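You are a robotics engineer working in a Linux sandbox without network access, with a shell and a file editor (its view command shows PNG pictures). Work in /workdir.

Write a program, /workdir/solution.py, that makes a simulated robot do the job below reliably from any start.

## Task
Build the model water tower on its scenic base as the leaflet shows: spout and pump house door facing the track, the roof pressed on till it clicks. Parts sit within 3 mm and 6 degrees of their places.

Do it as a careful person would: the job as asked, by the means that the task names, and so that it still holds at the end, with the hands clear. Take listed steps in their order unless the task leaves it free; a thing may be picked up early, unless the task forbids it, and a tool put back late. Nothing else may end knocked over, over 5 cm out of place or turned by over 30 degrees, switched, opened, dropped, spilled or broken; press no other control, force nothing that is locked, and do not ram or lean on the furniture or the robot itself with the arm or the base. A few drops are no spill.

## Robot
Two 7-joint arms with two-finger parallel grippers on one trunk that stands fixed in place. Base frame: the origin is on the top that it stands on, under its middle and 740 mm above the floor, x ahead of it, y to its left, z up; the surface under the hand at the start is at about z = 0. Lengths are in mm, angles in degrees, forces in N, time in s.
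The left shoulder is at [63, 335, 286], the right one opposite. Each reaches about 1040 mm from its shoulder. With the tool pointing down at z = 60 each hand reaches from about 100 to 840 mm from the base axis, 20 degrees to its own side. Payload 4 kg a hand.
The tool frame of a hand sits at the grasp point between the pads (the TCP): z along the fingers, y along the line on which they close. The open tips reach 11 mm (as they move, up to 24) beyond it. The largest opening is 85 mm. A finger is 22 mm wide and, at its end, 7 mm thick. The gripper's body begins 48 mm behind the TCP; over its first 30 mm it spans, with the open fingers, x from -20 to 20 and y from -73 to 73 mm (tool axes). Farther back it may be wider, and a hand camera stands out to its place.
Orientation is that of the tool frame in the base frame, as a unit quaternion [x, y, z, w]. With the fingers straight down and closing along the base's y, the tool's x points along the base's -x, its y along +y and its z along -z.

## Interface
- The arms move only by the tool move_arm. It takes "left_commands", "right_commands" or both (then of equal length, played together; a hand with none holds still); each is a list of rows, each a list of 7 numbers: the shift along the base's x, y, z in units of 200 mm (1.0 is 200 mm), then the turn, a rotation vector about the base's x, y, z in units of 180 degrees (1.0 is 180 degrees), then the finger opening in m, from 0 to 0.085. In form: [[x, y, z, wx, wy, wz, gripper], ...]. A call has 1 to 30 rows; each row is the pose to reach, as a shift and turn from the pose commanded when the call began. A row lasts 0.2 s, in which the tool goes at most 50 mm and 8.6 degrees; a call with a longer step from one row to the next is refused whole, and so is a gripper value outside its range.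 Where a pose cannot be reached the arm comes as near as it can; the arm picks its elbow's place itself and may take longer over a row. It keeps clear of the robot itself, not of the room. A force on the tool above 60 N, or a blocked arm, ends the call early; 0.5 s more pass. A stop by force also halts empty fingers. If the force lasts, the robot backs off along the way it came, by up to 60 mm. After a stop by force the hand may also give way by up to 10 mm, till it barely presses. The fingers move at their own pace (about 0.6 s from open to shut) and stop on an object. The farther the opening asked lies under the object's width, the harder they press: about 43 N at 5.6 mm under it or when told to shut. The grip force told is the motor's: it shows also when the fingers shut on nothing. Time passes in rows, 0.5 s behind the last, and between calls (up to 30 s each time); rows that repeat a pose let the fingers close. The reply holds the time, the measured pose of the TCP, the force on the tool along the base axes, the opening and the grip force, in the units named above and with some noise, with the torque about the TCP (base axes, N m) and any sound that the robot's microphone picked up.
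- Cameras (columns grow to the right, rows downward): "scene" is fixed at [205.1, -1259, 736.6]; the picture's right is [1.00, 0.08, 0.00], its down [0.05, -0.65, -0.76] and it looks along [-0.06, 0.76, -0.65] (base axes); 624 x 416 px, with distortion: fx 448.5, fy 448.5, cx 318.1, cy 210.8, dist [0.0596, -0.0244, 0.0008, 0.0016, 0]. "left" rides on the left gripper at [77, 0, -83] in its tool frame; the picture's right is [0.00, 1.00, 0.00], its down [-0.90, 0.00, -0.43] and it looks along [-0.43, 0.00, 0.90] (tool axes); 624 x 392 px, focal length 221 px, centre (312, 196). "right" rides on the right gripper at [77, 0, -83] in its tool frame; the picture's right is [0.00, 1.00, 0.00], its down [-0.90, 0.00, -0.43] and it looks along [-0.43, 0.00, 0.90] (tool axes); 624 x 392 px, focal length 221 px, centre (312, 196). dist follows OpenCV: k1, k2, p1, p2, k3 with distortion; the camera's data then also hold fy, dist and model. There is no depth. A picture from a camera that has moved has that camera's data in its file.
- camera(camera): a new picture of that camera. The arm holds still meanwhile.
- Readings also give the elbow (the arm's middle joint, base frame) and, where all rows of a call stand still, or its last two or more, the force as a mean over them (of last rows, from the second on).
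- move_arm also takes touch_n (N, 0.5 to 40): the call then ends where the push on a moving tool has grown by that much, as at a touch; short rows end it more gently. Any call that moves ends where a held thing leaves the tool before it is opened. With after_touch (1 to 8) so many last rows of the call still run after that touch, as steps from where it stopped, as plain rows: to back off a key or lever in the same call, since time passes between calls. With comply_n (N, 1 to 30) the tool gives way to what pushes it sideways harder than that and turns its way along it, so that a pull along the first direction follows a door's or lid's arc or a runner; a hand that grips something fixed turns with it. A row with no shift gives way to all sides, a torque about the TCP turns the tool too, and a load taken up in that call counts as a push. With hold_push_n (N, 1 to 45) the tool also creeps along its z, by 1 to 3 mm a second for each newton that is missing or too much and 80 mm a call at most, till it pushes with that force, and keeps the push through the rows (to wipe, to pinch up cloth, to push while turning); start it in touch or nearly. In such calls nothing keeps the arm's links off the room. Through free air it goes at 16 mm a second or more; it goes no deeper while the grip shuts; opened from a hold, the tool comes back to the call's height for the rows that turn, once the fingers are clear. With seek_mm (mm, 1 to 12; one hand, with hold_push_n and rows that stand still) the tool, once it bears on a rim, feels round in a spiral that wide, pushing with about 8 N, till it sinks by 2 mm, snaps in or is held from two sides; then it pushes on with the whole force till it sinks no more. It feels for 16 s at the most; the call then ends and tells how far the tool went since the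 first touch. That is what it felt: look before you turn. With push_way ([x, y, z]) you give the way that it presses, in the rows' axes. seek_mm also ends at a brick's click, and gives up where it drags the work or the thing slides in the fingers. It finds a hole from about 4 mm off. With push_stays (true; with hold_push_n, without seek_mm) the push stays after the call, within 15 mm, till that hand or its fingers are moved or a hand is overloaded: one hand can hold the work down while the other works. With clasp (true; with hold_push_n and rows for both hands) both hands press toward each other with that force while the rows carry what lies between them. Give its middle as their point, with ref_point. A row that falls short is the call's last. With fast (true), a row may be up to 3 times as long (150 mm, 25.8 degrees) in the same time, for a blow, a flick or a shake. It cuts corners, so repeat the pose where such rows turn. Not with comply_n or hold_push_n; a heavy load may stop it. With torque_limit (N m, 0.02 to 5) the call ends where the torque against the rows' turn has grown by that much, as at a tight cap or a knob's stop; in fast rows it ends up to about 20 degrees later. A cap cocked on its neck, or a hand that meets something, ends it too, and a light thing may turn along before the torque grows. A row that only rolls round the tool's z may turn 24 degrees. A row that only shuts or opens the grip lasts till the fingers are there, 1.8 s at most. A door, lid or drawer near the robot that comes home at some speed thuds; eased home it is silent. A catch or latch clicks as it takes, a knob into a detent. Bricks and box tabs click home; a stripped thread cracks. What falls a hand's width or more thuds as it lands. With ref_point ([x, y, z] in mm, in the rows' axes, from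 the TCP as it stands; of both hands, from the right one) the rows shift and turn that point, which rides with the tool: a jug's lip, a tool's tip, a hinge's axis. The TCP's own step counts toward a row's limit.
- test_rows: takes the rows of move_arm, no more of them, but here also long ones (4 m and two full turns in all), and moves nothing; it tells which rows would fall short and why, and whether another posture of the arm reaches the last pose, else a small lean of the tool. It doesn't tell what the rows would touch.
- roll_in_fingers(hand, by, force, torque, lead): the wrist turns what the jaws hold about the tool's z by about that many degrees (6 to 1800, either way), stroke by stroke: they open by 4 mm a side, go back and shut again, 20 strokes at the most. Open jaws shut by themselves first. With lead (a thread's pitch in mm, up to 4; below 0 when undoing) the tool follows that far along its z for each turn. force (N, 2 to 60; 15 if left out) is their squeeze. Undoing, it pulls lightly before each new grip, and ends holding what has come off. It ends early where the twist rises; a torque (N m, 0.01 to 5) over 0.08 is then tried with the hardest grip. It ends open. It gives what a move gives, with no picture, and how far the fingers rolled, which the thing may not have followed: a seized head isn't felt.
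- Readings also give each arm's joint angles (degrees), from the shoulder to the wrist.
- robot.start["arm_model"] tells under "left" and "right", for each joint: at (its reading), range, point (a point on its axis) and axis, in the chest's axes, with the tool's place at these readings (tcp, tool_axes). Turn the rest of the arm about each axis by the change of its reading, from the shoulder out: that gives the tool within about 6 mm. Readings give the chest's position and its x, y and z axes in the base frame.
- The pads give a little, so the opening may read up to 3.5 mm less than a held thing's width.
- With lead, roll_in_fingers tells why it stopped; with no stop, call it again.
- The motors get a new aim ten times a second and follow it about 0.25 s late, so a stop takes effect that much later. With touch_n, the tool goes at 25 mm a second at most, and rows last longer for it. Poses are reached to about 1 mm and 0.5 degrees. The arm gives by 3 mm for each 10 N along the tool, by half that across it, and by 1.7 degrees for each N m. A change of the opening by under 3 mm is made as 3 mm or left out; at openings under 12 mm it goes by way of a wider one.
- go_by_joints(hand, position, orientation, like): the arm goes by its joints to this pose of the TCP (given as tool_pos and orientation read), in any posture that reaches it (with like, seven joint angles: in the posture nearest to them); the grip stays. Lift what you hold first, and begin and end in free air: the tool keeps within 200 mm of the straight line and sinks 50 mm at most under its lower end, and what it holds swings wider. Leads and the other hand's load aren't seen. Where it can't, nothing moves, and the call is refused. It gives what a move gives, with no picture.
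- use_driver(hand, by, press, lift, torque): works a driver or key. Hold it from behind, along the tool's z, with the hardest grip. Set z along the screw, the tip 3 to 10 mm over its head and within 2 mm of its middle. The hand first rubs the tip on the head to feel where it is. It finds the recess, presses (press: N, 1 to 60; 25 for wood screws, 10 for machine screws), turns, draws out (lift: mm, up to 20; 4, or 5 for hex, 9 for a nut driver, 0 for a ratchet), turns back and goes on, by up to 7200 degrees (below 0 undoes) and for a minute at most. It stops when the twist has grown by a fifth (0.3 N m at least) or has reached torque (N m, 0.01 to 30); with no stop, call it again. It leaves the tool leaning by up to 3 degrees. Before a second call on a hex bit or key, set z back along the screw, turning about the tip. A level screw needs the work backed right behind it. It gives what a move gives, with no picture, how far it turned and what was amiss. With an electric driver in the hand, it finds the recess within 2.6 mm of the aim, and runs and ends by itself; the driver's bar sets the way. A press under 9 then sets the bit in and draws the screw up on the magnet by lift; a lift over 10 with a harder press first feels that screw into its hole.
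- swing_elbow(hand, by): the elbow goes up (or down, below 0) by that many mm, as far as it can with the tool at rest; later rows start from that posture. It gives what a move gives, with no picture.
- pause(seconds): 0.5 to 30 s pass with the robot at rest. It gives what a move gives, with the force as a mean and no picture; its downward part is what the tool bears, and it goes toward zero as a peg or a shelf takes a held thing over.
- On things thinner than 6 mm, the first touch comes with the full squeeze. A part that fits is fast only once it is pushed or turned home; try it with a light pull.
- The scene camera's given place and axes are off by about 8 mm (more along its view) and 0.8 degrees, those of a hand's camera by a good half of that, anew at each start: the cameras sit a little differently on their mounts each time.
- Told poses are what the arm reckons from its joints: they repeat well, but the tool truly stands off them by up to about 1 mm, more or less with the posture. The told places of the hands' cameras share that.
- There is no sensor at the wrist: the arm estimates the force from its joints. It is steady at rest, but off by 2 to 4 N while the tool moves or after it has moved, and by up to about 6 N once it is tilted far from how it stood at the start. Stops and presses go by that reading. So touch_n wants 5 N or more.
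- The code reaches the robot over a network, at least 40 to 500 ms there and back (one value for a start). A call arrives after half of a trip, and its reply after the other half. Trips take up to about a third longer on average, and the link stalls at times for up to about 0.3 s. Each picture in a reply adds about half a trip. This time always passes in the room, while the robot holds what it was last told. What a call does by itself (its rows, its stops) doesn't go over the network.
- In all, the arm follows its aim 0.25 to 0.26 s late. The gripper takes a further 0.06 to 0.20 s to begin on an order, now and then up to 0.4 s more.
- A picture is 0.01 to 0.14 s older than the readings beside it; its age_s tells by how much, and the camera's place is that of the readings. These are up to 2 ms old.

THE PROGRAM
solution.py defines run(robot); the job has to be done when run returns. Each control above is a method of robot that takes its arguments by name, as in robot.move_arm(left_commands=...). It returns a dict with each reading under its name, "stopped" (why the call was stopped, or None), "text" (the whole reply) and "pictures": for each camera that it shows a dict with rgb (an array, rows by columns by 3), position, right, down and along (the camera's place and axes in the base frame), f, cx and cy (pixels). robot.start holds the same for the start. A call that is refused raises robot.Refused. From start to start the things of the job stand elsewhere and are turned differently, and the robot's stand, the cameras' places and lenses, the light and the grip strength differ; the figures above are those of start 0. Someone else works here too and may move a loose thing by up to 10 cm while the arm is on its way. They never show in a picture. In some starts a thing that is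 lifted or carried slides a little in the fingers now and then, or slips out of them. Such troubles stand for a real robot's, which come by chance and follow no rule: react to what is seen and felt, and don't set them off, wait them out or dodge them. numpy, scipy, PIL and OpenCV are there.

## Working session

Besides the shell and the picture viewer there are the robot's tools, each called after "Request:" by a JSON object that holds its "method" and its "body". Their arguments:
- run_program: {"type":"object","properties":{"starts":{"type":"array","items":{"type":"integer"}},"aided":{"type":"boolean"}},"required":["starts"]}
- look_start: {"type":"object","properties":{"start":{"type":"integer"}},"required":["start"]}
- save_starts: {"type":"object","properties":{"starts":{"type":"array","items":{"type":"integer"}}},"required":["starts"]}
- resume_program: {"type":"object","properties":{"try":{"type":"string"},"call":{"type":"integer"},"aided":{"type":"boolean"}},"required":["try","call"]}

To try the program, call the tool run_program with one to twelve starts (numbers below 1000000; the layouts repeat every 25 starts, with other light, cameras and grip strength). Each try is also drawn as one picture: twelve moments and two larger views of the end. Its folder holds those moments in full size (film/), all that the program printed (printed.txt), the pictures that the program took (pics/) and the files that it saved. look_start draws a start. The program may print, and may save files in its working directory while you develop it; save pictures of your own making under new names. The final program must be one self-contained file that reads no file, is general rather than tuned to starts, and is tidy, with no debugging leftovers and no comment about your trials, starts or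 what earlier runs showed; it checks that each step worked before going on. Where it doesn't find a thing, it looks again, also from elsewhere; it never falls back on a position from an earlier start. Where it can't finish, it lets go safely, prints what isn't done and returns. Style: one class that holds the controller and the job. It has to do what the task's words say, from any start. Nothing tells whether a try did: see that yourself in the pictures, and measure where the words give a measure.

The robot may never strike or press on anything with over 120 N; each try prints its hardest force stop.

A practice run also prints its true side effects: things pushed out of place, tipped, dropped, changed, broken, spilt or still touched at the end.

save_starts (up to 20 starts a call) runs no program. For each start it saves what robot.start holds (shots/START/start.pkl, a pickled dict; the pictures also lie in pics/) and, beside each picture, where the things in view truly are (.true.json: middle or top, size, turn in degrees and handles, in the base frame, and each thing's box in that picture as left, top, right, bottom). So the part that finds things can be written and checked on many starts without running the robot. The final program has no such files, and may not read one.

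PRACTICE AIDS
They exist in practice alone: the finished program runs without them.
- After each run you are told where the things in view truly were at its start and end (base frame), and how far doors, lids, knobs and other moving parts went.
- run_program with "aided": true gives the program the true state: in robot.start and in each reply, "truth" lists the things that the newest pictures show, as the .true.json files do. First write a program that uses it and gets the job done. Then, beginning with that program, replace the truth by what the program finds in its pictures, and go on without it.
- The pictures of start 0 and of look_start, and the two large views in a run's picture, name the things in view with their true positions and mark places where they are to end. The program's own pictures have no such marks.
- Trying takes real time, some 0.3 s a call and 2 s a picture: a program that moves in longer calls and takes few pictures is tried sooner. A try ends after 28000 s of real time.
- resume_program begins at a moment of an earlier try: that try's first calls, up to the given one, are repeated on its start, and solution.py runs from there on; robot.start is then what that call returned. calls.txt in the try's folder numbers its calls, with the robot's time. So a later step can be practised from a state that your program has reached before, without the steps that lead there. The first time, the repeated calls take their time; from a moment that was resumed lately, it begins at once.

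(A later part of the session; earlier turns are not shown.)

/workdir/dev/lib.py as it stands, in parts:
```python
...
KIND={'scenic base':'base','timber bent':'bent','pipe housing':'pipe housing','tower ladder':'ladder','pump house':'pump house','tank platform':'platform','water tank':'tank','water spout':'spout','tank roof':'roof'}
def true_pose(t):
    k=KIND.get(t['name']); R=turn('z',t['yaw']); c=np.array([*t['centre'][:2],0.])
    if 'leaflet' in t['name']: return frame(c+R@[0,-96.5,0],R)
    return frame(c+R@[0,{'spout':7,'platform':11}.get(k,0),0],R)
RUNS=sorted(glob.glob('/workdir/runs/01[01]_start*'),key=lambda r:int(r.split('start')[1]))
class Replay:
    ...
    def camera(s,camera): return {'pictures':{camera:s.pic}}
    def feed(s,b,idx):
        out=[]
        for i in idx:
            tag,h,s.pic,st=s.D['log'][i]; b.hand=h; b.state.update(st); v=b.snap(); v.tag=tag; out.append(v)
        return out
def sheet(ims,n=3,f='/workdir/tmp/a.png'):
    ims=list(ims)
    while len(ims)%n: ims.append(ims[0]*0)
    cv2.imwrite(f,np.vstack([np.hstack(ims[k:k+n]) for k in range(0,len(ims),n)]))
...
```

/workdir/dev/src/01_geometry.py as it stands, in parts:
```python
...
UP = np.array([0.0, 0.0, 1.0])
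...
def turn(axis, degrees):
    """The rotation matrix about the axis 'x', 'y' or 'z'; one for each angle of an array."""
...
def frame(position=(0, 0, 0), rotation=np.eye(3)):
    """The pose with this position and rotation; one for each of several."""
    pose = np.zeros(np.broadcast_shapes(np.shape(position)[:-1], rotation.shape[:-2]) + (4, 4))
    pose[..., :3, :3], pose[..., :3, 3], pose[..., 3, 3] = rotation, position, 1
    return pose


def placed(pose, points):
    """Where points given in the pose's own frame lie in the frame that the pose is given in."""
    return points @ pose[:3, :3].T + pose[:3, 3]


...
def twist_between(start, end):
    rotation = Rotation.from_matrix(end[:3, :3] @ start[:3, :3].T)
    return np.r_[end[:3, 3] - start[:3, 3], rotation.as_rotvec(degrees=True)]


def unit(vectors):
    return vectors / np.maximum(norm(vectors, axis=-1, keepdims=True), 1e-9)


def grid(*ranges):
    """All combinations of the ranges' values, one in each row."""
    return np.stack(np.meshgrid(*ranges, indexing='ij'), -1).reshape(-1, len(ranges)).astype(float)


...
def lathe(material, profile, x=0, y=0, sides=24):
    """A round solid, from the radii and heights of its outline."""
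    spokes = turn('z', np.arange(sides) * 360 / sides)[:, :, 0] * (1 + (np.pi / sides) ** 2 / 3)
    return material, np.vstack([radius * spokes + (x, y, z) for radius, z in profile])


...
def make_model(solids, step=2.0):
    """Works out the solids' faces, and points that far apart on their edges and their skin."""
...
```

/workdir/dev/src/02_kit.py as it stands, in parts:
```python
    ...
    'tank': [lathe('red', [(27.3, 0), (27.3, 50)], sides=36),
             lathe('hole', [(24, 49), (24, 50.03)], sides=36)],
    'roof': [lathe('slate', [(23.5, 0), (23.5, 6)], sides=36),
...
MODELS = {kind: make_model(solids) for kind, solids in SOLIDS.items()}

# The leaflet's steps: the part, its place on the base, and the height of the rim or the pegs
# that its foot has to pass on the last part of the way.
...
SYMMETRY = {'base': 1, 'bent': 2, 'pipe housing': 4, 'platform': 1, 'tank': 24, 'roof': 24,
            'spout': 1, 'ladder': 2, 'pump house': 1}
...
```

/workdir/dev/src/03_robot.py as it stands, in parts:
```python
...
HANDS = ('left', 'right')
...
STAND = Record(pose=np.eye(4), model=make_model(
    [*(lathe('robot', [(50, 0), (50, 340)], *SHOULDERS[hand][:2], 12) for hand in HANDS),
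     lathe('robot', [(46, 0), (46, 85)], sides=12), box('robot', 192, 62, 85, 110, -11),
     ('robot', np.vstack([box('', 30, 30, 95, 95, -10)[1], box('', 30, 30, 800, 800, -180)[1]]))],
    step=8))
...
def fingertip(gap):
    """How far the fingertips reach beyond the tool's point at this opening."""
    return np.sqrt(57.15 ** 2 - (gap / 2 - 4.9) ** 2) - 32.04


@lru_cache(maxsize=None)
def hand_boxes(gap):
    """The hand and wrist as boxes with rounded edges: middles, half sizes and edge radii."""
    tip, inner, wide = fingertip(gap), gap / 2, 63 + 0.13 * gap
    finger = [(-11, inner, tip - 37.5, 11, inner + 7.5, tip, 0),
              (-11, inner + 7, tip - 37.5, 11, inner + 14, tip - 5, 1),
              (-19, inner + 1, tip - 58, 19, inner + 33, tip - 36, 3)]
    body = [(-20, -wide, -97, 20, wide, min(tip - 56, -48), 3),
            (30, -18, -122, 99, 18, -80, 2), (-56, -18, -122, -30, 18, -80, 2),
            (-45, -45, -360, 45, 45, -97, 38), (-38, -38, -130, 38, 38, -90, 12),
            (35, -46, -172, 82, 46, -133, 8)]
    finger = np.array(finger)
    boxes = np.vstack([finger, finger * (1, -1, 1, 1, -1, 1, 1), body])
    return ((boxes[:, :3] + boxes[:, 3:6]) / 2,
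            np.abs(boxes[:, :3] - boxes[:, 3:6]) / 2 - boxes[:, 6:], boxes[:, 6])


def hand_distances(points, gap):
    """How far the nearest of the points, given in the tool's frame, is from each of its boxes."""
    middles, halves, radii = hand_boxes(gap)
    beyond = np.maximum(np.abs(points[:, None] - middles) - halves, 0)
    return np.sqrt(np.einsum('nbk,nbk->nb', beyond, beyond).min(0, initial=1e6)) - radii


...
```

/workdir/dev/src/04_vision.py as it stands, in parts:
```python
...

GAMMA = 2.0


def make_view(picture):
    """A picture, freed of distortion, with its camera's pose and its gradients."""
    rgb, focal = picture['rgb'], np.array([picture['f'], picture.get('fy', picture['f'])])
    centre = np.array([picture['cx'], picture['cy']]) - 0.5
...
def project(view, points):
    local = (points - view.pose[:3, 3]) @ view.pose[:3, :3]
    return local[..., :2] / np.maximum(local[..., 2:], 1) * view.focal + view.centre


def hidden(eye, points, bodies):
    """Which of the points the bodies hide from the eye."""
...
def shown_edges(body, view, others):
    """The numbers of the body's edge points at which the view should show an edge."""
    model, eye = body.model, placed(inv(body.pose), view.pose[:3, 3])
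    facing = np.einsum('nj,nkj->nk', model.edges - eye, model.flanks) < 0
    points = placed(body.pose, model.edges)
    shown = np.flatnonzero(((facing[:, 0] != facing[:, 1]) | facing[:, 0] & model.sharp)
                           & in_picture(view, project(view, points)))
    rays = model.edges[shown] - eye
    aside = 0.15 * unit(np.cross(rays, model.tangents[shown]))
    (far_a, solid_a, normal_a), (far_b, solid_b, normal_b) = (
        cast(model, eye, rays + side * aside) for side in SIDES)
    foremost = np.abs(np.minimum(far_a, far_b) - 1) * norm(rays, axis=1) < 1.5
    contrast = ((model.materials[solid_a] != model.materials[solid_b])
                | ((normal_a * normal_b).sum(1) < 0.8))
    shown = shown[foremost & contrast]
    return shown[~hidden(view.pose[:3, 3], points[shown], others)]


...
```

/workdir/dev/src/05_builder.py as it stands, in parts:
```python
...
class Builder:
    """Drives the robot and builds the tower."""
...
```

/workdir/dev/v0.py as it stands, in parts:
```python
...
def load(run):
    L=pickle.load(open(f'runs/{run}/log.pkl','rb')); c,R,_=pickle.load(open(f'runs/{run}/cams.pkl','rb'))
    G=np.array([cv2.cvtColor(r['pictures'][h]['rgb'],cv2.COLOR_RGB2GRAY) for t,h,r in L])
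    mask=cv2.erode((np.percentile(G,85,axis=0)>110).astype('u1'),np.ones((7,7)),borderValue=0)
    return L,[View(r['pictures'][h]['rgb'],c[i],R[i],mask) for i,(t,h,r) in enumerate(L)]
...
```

```bash
cd /workdir && python3 - <<'E'
s=open('dev/src/02_kit.py').read()
s=s.replace("lathe('hole', [(24, 49), (24, 50.03)], sides=36)","lathe('inside', [(24, 49), (24, 50.03)], sides=36)")
s=s.replace("# The leaflet's steps:",'''# How the materials look beside the table: the logarithms of red over green, of blue over green
# and of green, and how much each varies.
COLOURS = {
    'grass': ((-0.11, -0.53, -0.3), (0.08, 0.13, 0.4)),
    'track': ((0.1, -0.1, -0.65), (0.05, 0.05, 0.5)),
    'timber': ((0.22, -0.17, -1.25), (0.07, 0.07, 0.45)),
    'plank': ((0.19, -0.25, -0.55), (0.045, 0.07, 0.45)),
    'yellow': ((0.125, -0.34, -0.2), (0.04, 0.07, 0.4)),
    'red': ((0.68, -0.13, -1.5), (0.22, 0.1, 0.7)),
    'slate': ((0, 0.02, -0.85), (0.03, 0.03, 0.27)),
    'ivory': ((0.04, -0.03, 0), (0.025, 0.03, 0.35)),
}

# The leaflet's steps:''')
open('dev/src/02_kit.py','w').write(s)
s=open('dev/src/01_geometry.py').read()
open('dev/src/01_geometry.py','w').write(s)
s=open('dev/src/03_robot.py').read()
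s=s.replace('''def hand_distances(''','''@lru_cache(maxsize=None)
def finger_model(gap):
    """The fingers' outline, as what they hide from the hand's camera."""
    return make_model([('robot', middle + (half + radius) * grid(SIDES, SIDES, SIDES))
                       for middle, half, radius in list(zip(*hand_boxes(gap)))[:7]], step=50)


def pad_model(gap):
    """The pads in detail: a plate and a layer of rubber each, with rounded tips."""
    arc = turn('y', [0, 30, 60, 90])[:, ::2, 2] * 5 + (6, fingertip(gap) - 5)
    outline = [*arc, (11, fingertip(gap) - 37.3)]
    return make_model([(material, np.array([(i * x, j * (gap / 2 + y), z)
                                            for x, z in outline for i in SIDES for y in layer]))
                       for material, layer in (('rubber', (0.2, 1.5)), ('plate', (1.5, 6.8)))
                       for j in SIDES], step=1.5)


def hand_distances(''')
open('dev/src/03_robot.py','w').write(s)
E
cat >> dev/src/04_vision.py <<'E'
def tints(rgb):
    smooth = cv2.GaussianBlur(rgb.astype(np.float32), (0, 0), 0.7)
    return np.log(smooth + 4) @ np.float32([[1, 0, 0], [-1, -1, 1], [0, 1, 0]])


def add_maps(view, table_tint, blockers):
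    """Maps where the view has each colour, where edges in eight directions, and where it is clear."""
    gx, gy = (slope * view.gain[..., None] for slope in view.slopes)
    across, diagonal = (gx * gx - gy * gy).sum(2), (2 * gx * gy).sum(2)
    power = np.hypot(across, diagonal)
    strength = power / (power + max(40, 8 * np.median(power)))
    direction = np.arctan2(diagonal, across)
    lines = [strength * ((1 + np.cos(direction - np.float32(k * np.pi / 4))) / 2) ** 6 for k in range(8)]
    lines = [cv2.GaussianBlur(cv2.dilate(line, None), (0, 0), 1) for line in lines]
    tint = tints(view.rgb) - table_tint
    colours = {name: (1 + np.square((tint - np.float32(mean)) / np.float32(spread)).sum(2) / 6) ** -2
               for name, (mean, spread) in COLOURS.items()}
    # The ladder is as pale as the table, but full of edges.
    colours['ivory'] = cv2.dilate(colours['ivory'] * cv2.GaussianBlur(strength, (0, 0), 1.5), None)
    view.maps = (255 * np.array([*lines, *colours.values()])).astype(np.uint8)

    columns, rows = view.size // 4
    pixels = grid(range(rows), range(columns))[:, ::-1] * 4 + 1.5
    rays = np.c_[(pixels - view.centre) / view.focal, np.ones(len(pixels))] @ view.pose[:3, :3].T
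    eye = view.pose[:3, 3]
    blocked = hidden(eye, eye + rays * eye[2] / np.maximum(-rays[:, 2:], 0.05), blockers)
    view.clear = cv2.resize(1 - blocked.reshape(rows, columns).astype(np.uint8), view.size,
                            interpolation=cv2.INTER_NEAREST)
    view.clear[[0, -1]] = view.clear[:, [0, -1]] = 0


def look_up(view, points, layers):
    """The maps' values where the points show, and whether they do."""
    u, v = np.moveaxis(np.clip(project(view, points) + 0.5, 0, view.size - 1).astype(int), -1, 0)
    return view.maps[layers, v, u] / 255, view.clear[v, u]


def colour_layers(paint):
    return np.array([8 + list(COLOURS).index(name) if name in COLOURS else -1 for name in paint], int)


def thinned(numbers, count):
    return numbers[np.linspace(0, len(numbers) - 1, min(count, len(numbers))).astype(int)]


def likeness(model, pose, shifts, view):
    """How like the model the view is at shifts of a pose (0 to 1), and what share of it is in sight."""
    eye = placed(inv(pose), view.pose[:3, 3] - shifts.mean(0))
    facing = np.einsum('nj,nkj->nk', model.edges - eye, model.flanks) < 0
    rim = thinned(np.flatnonzero((facing[:, 0] != facing[:, 1]) | facing[:, 0] & model.sharp), 90)
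    points = placed(pose, model.edges[rim])
    middle = points + shifts.mean(0)
    along = project(view, middle + model.tangents[rim] @ pose[:3, :3].T) - project(view, middle)
    layers = (np.round(np.arctan2(along[:, 1], along[:, 0]) * 8 / np.pi).astype(int) + 4) % 8
    values, clear = look_up(view, points + shifts[:, None], layers)
    match, sight = (values * clear).sum(1) / (clear.sum(1) + 1), clear.mean(1)
    face = thinned(np.flatnonzero(np.isin(model.paint, list(COLOURS))
                                  & ((unit(eye - model.skin) * model.normals).sum(1) > 0.2)), 50)
    if len(face):
        values, clear = look_up(view, placed(pose, model.skin[face]) + shifts[:, None],
                                colour_layers(model.paint[face]))
        match = np.sqrt(match * (values * clear).sum(1) / (clear.sum(1) + 1))
    return match, sight


def scores(model, poses, shifts, views):
    """The likeness of each pose at each shift, over the views that show it best."""
    middle = placed(poses[0], model.middle) + shifts.mean(0)
    worth = [look_up(view, middle, 0)[1] / norm(middle - view.pose[:3, 3]) ** 2 for view in views]
    best = [k for k in np.argsort(worth)[::-1][:4] if worth[k] > 0] or [len(views) - 1]
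    total, weight = np.zeros((2, len(poses), len(shifts)))
    for k, (number, pose) in product(best, enumerate(poses)):
        match, sight = likeness(model, pose, shifts, views[k])
        sight = sight * (worth[k] / worth[best[0]] if worth[k] else 1)
        total[number] += match * sight
        weight[number] += sight
    return total / (weight + 0.15)


def best_match(model, poses, shifts, views):
    """The score and the pose of the best of the poses at the best of the shifts."""
    table = scores(model, poses, shifts, views)
    number, shift = np.unravel_index(table.argmax(), table.shape)
    return table.max(), frame(shifts[shift]) @ poses[number]


def likely_spots(model, rest, spots, views, count):
    """The spots at which the views have the colours of the core of a model that rests there."""
    skin = placed(rest, model.skin)
    painted = np.flatnonzero(np.isin(model.paint, list(COLOURS)))
    core = thinned(painted[np.argsort(norm(skin[painted, :2], axis=1))[:len(painted) // 6]], 16)
    total, weight = np.zeros((2, len(spots)))
    for view in views:
        values, clear = look_up(view, spots[:, None] + skin[core] * (0.5, 0.5, 1),
                                colour_layers(model.paint[core]))
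        worth = clear.mean(1) * (400 / norm(spots - view.pose[:3, 3], axis=1)) ** 2
        total += worth * np.log((values * clear).sum(1) / (clear.sum(1) + 1e-6) + 0.08)
        weight += worth
    votes, found = (total + 0.3 * np.log(0.08)) / (weight + 0.3), []
    for _ in range(count):
        found.append(spots[votes.argmax()])
        votes[norm(spots - found[-1], axis=1) < 22] = -np.inf
    return found


E
cat > tmp/t7.py <<'E'
exec(open('dev/lib.py').read())
M=pickle.load(open('tmp/mounts.pkl','rb')); n=int(sys.argv[1])
for run,(mount,_,_) in list(zip(RUNS,M))[int(sys.argv[2])::2]:
    R=Replay(run); b=Builder(R); b.mounts=dict.fromkeys(HANDS,mount); V=[v for v in R.feed(b,range(len(R.D['log']))) if v.tag in('over','ring')][:n]
    t0=time.time()
    white=np.median([np.median(tints(v.rgb)[:230:3,::3],(0,1)) for v in V],0)
    for v in V: add_maps(v,white,[STAND,Record(model=finger_model(85),pose=v.tool)])
    T=[Record(pose=true_pose(t),kind=KIND[t['name']]) for t in R.truth if t['name'] in KIND]
    c=[t for t in T if t.kind=='base'][0].pose[:3,3]
    spots=grid(range(-560,561,5),range(-560,561,5),[0]); spots=spots[norm(spots,axis=1)<560]+c
    t1=time.time(); txt=[]; ta=0
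    for kind,m in MODELS.items():
        if kind=='base': continue
        t2=time.time(); P=likely_spots(m,np.eye(4),spots,V,6); ta+=time.time()-t2
        poses=frame(rotation=turn('z',np.arange(0,360/SYMMETRY[kind],15)))
        res=[best_match(m,poses,p+grid(range(-12,13,3),range(-12,13,3),[0]),V) for p in P]
        tr=[t for t in T if t.kind==kind]; s=''
        good=[[i for i,(sc,p) in enumerate(res) if norm(p[:2,3]-t.pose[:2,3])<7] for t in tr]
        for g,t in zip(good,tr):
            if not g: s+='MISS '; continue
            i=max(g,key=lambda i:res[i][0]); e=twist_between(t.pose,res[i][1])[5]; per=360/SYMMETRY[kind]; e=(e+per/2)%per-per/2
            s+=f'{res[i][0]*100:.0f}'+(f'#{i}' if i>=len(tr) else '')+(f'!{e:.0f}' if abs(e)>15 else '')+' '
        bad=max([r[0] for i,r in enumerate(res) if i not in sum(good,[])])
        txt.append(f'{kind.split()[-1][:5]} {s}/{bad*100:.0f}')
    print(run[-7:],' | '.join(txt),f'{t1-t0:.1f} {ta:.1f} {time.time()-t1-ta:.1f}',flush=True)
E
export OMP_NUM_THREADS=1 OPENBLAS_NUM_THREADS=1; (python3 tmp/t7.py 6 0 > tmp/o0 2>&1 & python3 tmp/t7.py 6 1 > tmp/o1 2>&1; wait; cat tmp/o0 tmp/o1)
```

```text
_start0 bent 56 MISS /42 | housi 64 /35 | platf 48 /41 | tank 68 /45 | roof 61#1 /38 | spout 44#5 /53 | ladde 56 /47 | house 56 /28 1.1 3.9 3.1
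_start2 bent 52#2 50 /48 | housi 58 /35 | platf 61 /49 | tank 63 /46 | roof 60#1 /45 | spout 48#4 /49 | ladde 61 /41 | house 47 /29 0.8 4.3 4.7
_start4 bent 55#3 61 /52 | housi 64 /44 | platf 67#3 /57 | tank 65#2 /21 | roof 61#3 /52 | spout 60#4 /56 | ladde 73 /52 | house MISS /41 1.1 3.9 3.8
_start7 bent 56#2 52 /49 | housi 60 /35 | platf 69#1 /53 | tank 75#1 /61 | roof 60 /47 | spout MISS /51 | ladde 64 /50 | house 53 /40 0.9 3.8 4.6
_start9 bent 54 54 /48 | housi 55 /38 | platf 65#1 /51 | tank 66#2 /43 | roof 66#2 /34 | spout 42#5 /53 | ladde 60 /46 | house 55 /32 0.9 4.3 4.4
start11 bent MISS MISS /51 | housi 62 /34 | platf 65#3 /62 | tank 67#2 /57 | roof 72 /44 | spout MISS /50 | ladde 72 /46 | house 55#4 /37 1.0 5.0 5.1
start13 bent 54 53#2 /47 | housi 63 /37 | platf 65 /52 | tank 67#2 /53 | roof 57#3 /43 | spout 46#4 /50 | ladde 65 /44 | house 53#2 /34 1.0 3.9 3.8
_start1 bent 56 52#3 /50 | housi 63 /39 | platf 64#3 /49 | tank 69 /37 | roof 61#1 /43 | spout 53#4 /53 | ladde 65 /47 | house 57#2 /33 1.1 4.3 4.8
_start3 bent 56 MISS /47 | housi 51 /35 | platf 65 /49 | tank 70 /50 | roof 62#1 /47 | spout MISS /51 | ladde 59 /51 | house 54#1 /33 0.9 4.1 4.2
_start6 bent 53 50#2 /40 | housi 53 /34 | platf 64#1 /52 | tank 66#1 /49 | roof 55 /35 | spout 45#4 /51 | ladde 65 /51 | house 52 /35 1.1 4.0 4.4
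_start8 bent 55 41#3 /45 | housi 63 /34 | platf 61#2 /45 | tank 66#2 /40 | roof 62#1 /40 | spout 50#5 /53 | ladde 66 /46 | house 50 /30 0.8 3.6 3.7
start10 bent 57#3 58 /48 | housi 70 /40 | platf 69#1 /55 | tank 71 /44 | roof MISS /38 | spout MISS /58 | ladde 71 /55 | house 56#2 /29 0.9 4.0 3.6
start12 bent 57#3 65 /52 | housi 65 /41 | platf 63#2 /56 | tank 66#2 /48 | roof 60#1 /48 | spout 56#5 /56 | ladde 69 /46 | house 54 /44 1.1 4.3 4.7
start14 bent 51 50#2 /43 | housi 68 /36 | platf 64#1 /55 | tank 63#1 /48 | roof 68 /41 | spout 46#5 /50 | ladde 64 /45 | house 59#1 /41 1.1 4.1 3.9
```

```bash
cd /workdir && cat > tmp/t8.py <<'E'
exec(open('dev/lib.py').read())
M=pickle.load(open('tmp/mounts.pkl','rb')); i=int(sys.argv[1])
R=Replay(RUNS[i]); b=Builder(R); b.mounts=dict.fromkeys(HANDS,M[i][0]); V=R.feed(b,range(6))
white=np.median([np.median(tints(v.rgb)[:230:3,::3],(0,1)) for v in V],0)
for v in V: add_maps(v,white,[STAND,Record(model=finger_model(85),pose=v.tool)])
v=V[int(sys.argv[2])]
ims=[v.rgb[:,:,::-1]]+[cv2.putText(cv2.cvtColor(v.maps[8+k]*v.clear,cv2.COLOR_GRAY2BGR),n,(5,20),0,.7,(0,255,255),2) for k,n in enumerate(COLOURS) if n not in('grass',)]+[np.dstack([v.maps[0],v.maps[4],v.maps[2]])]
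sheet(ims)
E
python3 tmp/t8.py 10 0
```

```text
(no output)
```

View /workdir/tmp/a.png

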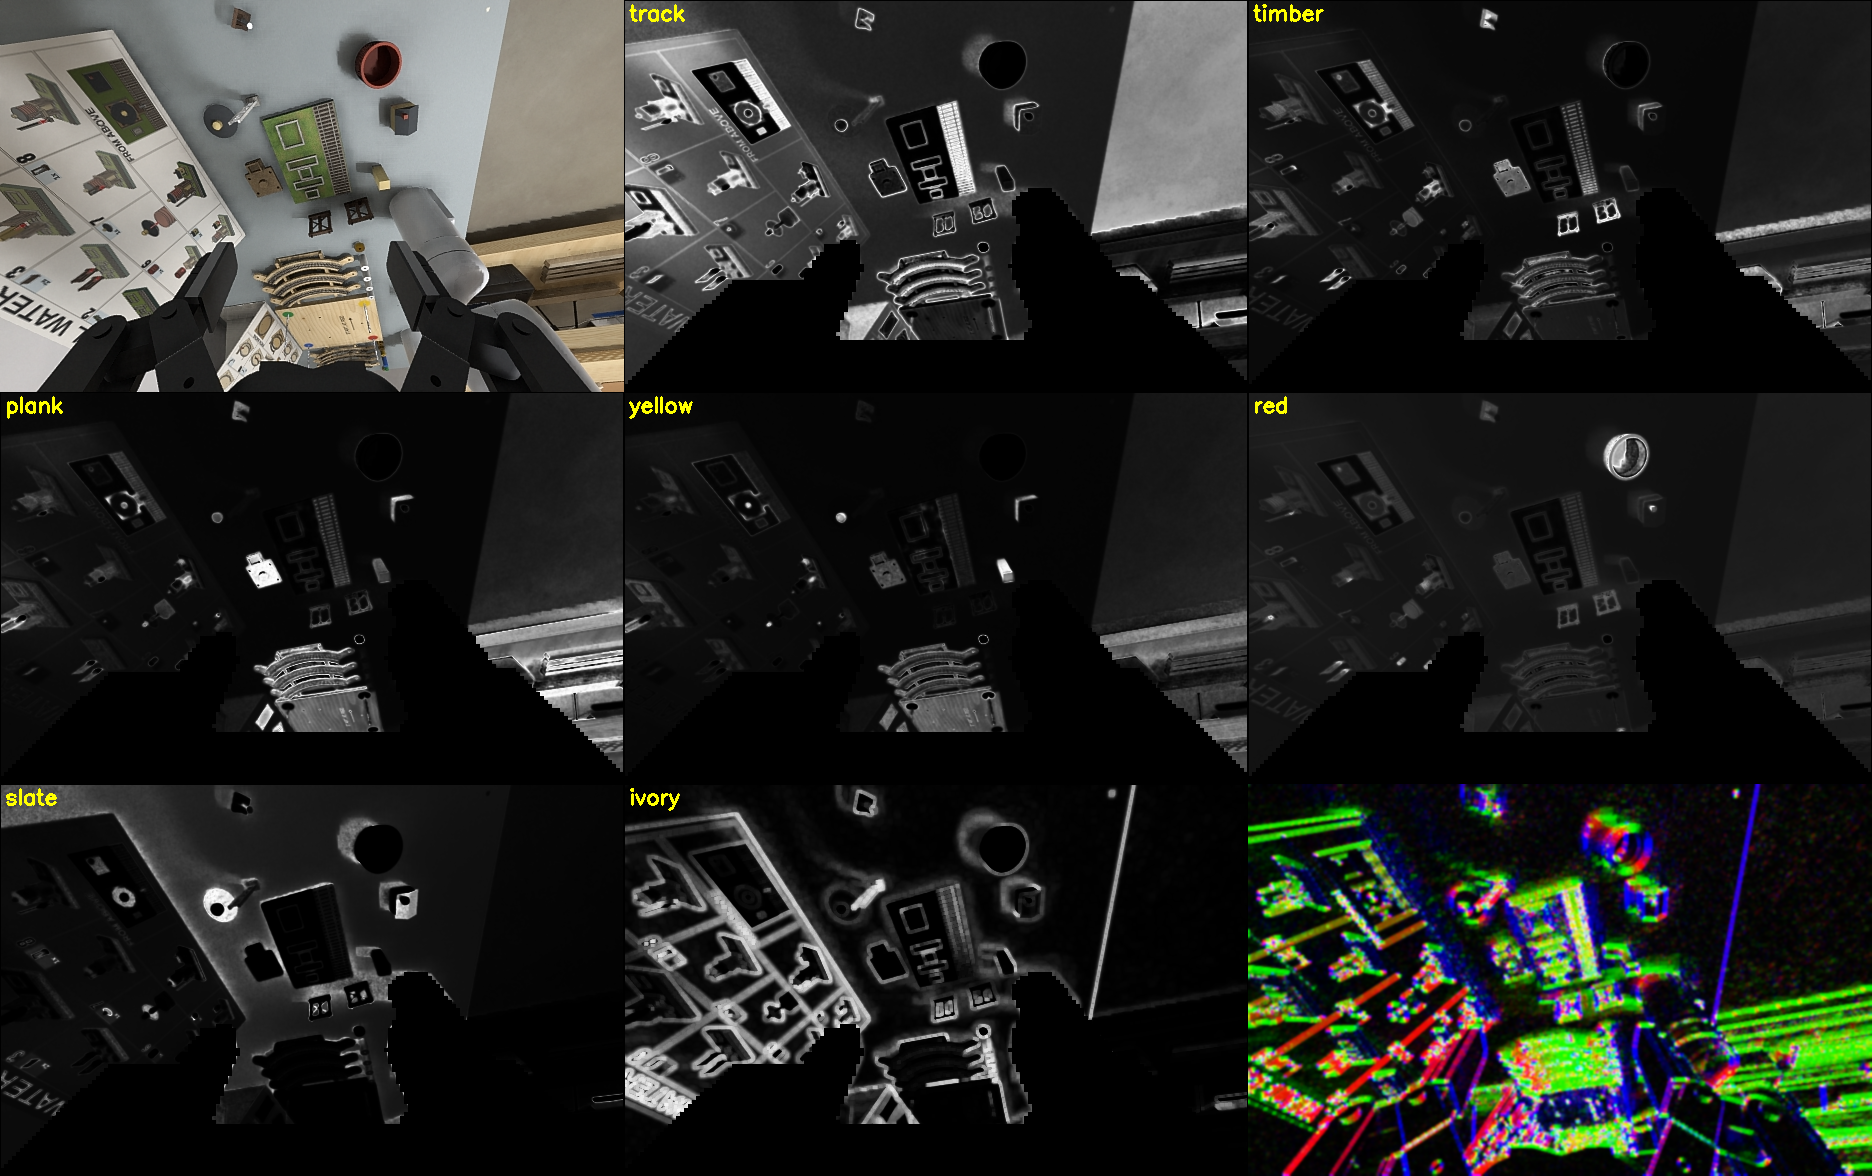

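```bash
cd /workdir && python3 - <<'E'
s=open('dev/src/02_kit.py').read()
s=s.replace("COLOURS = {\n","COLOURS = {\n    'table': ((0.01, -0.015, -0.15), (0.035, 0.045, 0.5)),\n")
s=s.replace("'red': ((0.68, -0.13, -1.5), (0.22, 0.1, 0.7))","'red': ((0.62, -0.13, -1.4), (0.16, 0.1, 0.7))")
open('dev/src/02_kit.py','w').write(s)
s=open('dev/src/04_vision.py').read()
s=s.replace('''    lines = [strength * ((1''','''    crest = power > 0.6 * cv2.dilate(power, None)
    lines = [crest * strength * ((1''')
s=s.replace("max(40, 8 * np.median(power))","max(60, 8 * np.median(power))")
s=s.replace("lines = [cv2.GaussianBlur(cv2.dilate(line, None), (0, 0), 1) for line in lines]","lines = [cv2.GaussianBlur(cv2.dilate(line, None), (0, 0), 0.8) for line in lines]")
a=s.index("def likely_spots")
s=s[:a]+'''def on_table(view, picture, height):
    """A picture as it falls on the cells of the table's plan, at a height above them."""
    lens = np.array([[view.focal[0], 0, view.centre[0]], [0, view.focal[1], view.centre[1]], [0, 0, 1]])
    cells = np.transpose([(0, CELL, 0), (CELL, 0, 0), PLAN[0, 0] + height * UP - view.pose[:3, 3]])
    return cv2.warpPerspective(picture, lens @ view.pose[:3, :3].T @ cells, PLAN.shape[1::-1],
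                               flags=cv2.INTER_LINEAR | cv2.WARP_INVERSE_MAP).astype(np.float32)


def agreement(views, layers, heights):
    """For each cell of the plan: how well all views agree on these colours at these heights."""
    total, weight = 0.1 * np.log(0.08), 0.1
    for view in views:
        clear = [on_table(view, view.clear, height) for height in heights]
        values = sum(on_table(view, view.maps[layer], height) * free
                     for layer, height, free in zip(layers, heights, clear)) / 255
        worth = sum(clear) / len(clear) * 400 ** 2 / np.square(PLAN - np.float32(view.pose[:3, 3])).sum(2)
        total, weight = total + worth * np.log(values / (sum(clear) + 1e-6) + 0.08), weight + worth
    return np.exp(total / weight) - 0.08


def likely_spots(model, rest, views, allowed, count):
    """The spots where the views have the colours of a model in a resting pose, with table round it."""
    skin = placed(rest, model.skin)
    out = norm(skin[:, :2], axis=1)
    painted = np.flatnonzero(np.isin(model.paint, list(COLOURS)))
    core = painted[np.argsort(out[painted])[:len(painted) // 6]]
    core = thinned(core[np.argsort(skin[core, 2])], 6)
    reach = out.max() / CELL
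    votes = cv2.GaussianBlur(agreement(views, colour_layers(model.paint[core]), skin[core, 2]),
                             (0, 0), reach / 4)
    table = agreement(views, colour_layers(['table']), [0])
    ring = np.zeros((2 * int(reach) + 13,) * 2, np.float32)
    cv2.circle(ring, (int(reach) + 6,) * 2, int(reach) + 4, 1, 3)
    ring /= ring.sum()
    votes = (votes - 0.6 * cv2.filter2D(votes, -1, ring)) * cv2.filter2D(table, -1, ring) * allowed
    spots = []
    for _ in range(count):
        row, column = np.unravel_index(votes.argmax(), votes.shape)
        spots.append(PLAN[row, column])
        cv2.circle(votes, (column, row), int(reach) + 2, -1, -1)
    return spots


'''
s=s.replace("GAMMA = 2.0\n","GAMMA = 2.0\n\n# The table as a plan of square cells.\nCELL = 4\nPLAN = np.float32(grid(range(-400, 1000, CELL), range(-1200, 1200, CELL), [0])).reshape(-1, 2400 // CELL, 3)\n")
open('dev/src/04_vision.py','w').write(s)
s=open('tmp/t7.py').read()
s=s.replace("spots=grid(range(-560,561,5),range(-560,561,5),[0]); spots=spots[norm(spots,axis=1)<560]+c","spots=norm(PLAN-c,axis=2)<600")
s=s.replace("np.eye(4),spots,V,6","np.eye(4),V,spots,6").replace("        if kind=='base': continue\n","")
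s=s.replace("bad=max([r[0] for i,r in enumerate(res) if i not in sum(good,[])])","bad,bp=max([r for i,r in enumerate(res) if i not in sum(good,[])],key=lambda r:r[0]); on=[t.kind.split()[-1][:2] for t in T if norm(t.pose[:2,3]-bp[:2,3])<35]")
s=s.replace("{bad*100:.0f}'","{bad*100:.0f}'+''.join(on)")
open('tmp/t7.py','w').write(s)
E
export OMP_NUM_THREADS=1 OPENBLAS_NUM_THREADS=1; (python3 tmp/t7.py 6 0 > tmp/o0 2>&1 & python3 tmp/t7.py 6 1 > tmp/o1 2>&1; wait; cat tmp/o0 tmp/o1)
```

```text
_start0 base MISS /46ba | bent 50 44 /28pl | housi 59 /25 | platf 47 /33 | tank 56 /34ta | roof 57#1 /32 | spout 36#2 /44be | ladde 46!19 /42 | house 50 /24 1.1 2.9 4.4
_start2 base MISS /44ba | bent 46 49 /38be | housi 59 /28pl | platf 55 /33 | tank 59 /32ta | roof 57 /30ho | spout 41#1 /44be | ladde 51 /33 | house 45 /27 0.8 2.7 4.9
_start4 base 63 /28 | bent 53 52 /26pl | housi 58 /33pl | platf 59 /31 | tank 61 /36ta | roof 63 /32 | spout 49#2 /44be | ladde 63 /45 | house MISS /28ro 0.9 2.8 4.8
_start7 base 51 /26 | bent 48 44 /25 | housi 52 /27 | platf 63 /34 | tank 72 /44ta | roof 56 /34 | spout 37#2 /42be | ladde 55 /42 | house 46 /23ro 1.0 3.1 5.3
_start9 base MISS /43ba | bent 46 48 /36be | housi 51 /24ho | platf 60 /33 | tank 67#1 /23ta | roof 60 /35 | spout 36#2 /46be | ladde 54 /39 | house 48 /27ro 1.1 3.0 5.3
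start11 base MISS /41 | bent 47 42 /26 | housi 54 /26 | platf 62 /33 | tank 60#1 /23ta | roof 66 /34ho | spout 46#2 /40be | ladde 58 /40 | house 49 /31ro 0.8 2.5 4.0
start13 base 51 /27 | bent 42 46 /25 | housi 57 /32pl | platf 59 /36 | tank 64 /33ta | roof 55 /37 | spout 39#2 /39be | ladde 52 /43la | house 46 /28ro 0.8 2.1 3.7
_start1 base MISS /55ba | bent 49 46 /26sp | housi 59 /28ho | platf 55 /33 | tank 66 /33ta | roof 55 /34 | spout 44#2 /44be | ladde 52 /44 | house 49 /27ro 1.1 2.7 4.3
_start3 base MISS /33ba | bent 49 46 /23sp | housi 46 /27 | platf 59 /30 | tank 66 /30ta | roof 58 /39 | spout 44#2 /41be | ladde 49 /43 | house 45 /27 0.8 2.6 4.2
_start6 base 54 /24 | bent 47 45 /23pl | housi 46 /30pl | platf 57 /35 | tank 62#1 /26ta | roof 52 /34ho | spout 40#2 /43be | ladde 55 /45 | house 46 /25ro 0.9 2.7 4.4
_start8 base MISS /34 | bent 48 47 /29 | housi 60 /27pl | platf 52 /33 | tank 62 /37ta | roof 55#1 /32 | spout 41#2 /44be | ladde 56 /34 | house 43 /26laro 0.8 2.7 4.1
start10 base MISS /49ba | bent 46 49 /38be | housi 62 /31 | platf 60 /35 | tank 69 /33ta | roof MISS /30la | spout 34#3!173 /48be | ladde 61 /36 | house 47 /21sp 0.9 2.7 3.8
start12 base 62 /27 | bent 50 52 /25sp | housi 59 /32 | platf 55 /34 | tank 62 /42ta | roof 53 /27be | spout 49#2 /46be | ladde 58 /41 | house 45 /25 1.0 2.7 4.7
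start14 base 47 /24 | bent 44 41 /26pl | housi 61 /34ho | platf 45 /36 | tank 64 /33ta | roof 62 /37 | spout 41#2 /41be | ladde 53 /37 | house 49 /25ro 0.8 2.4 3.9
```

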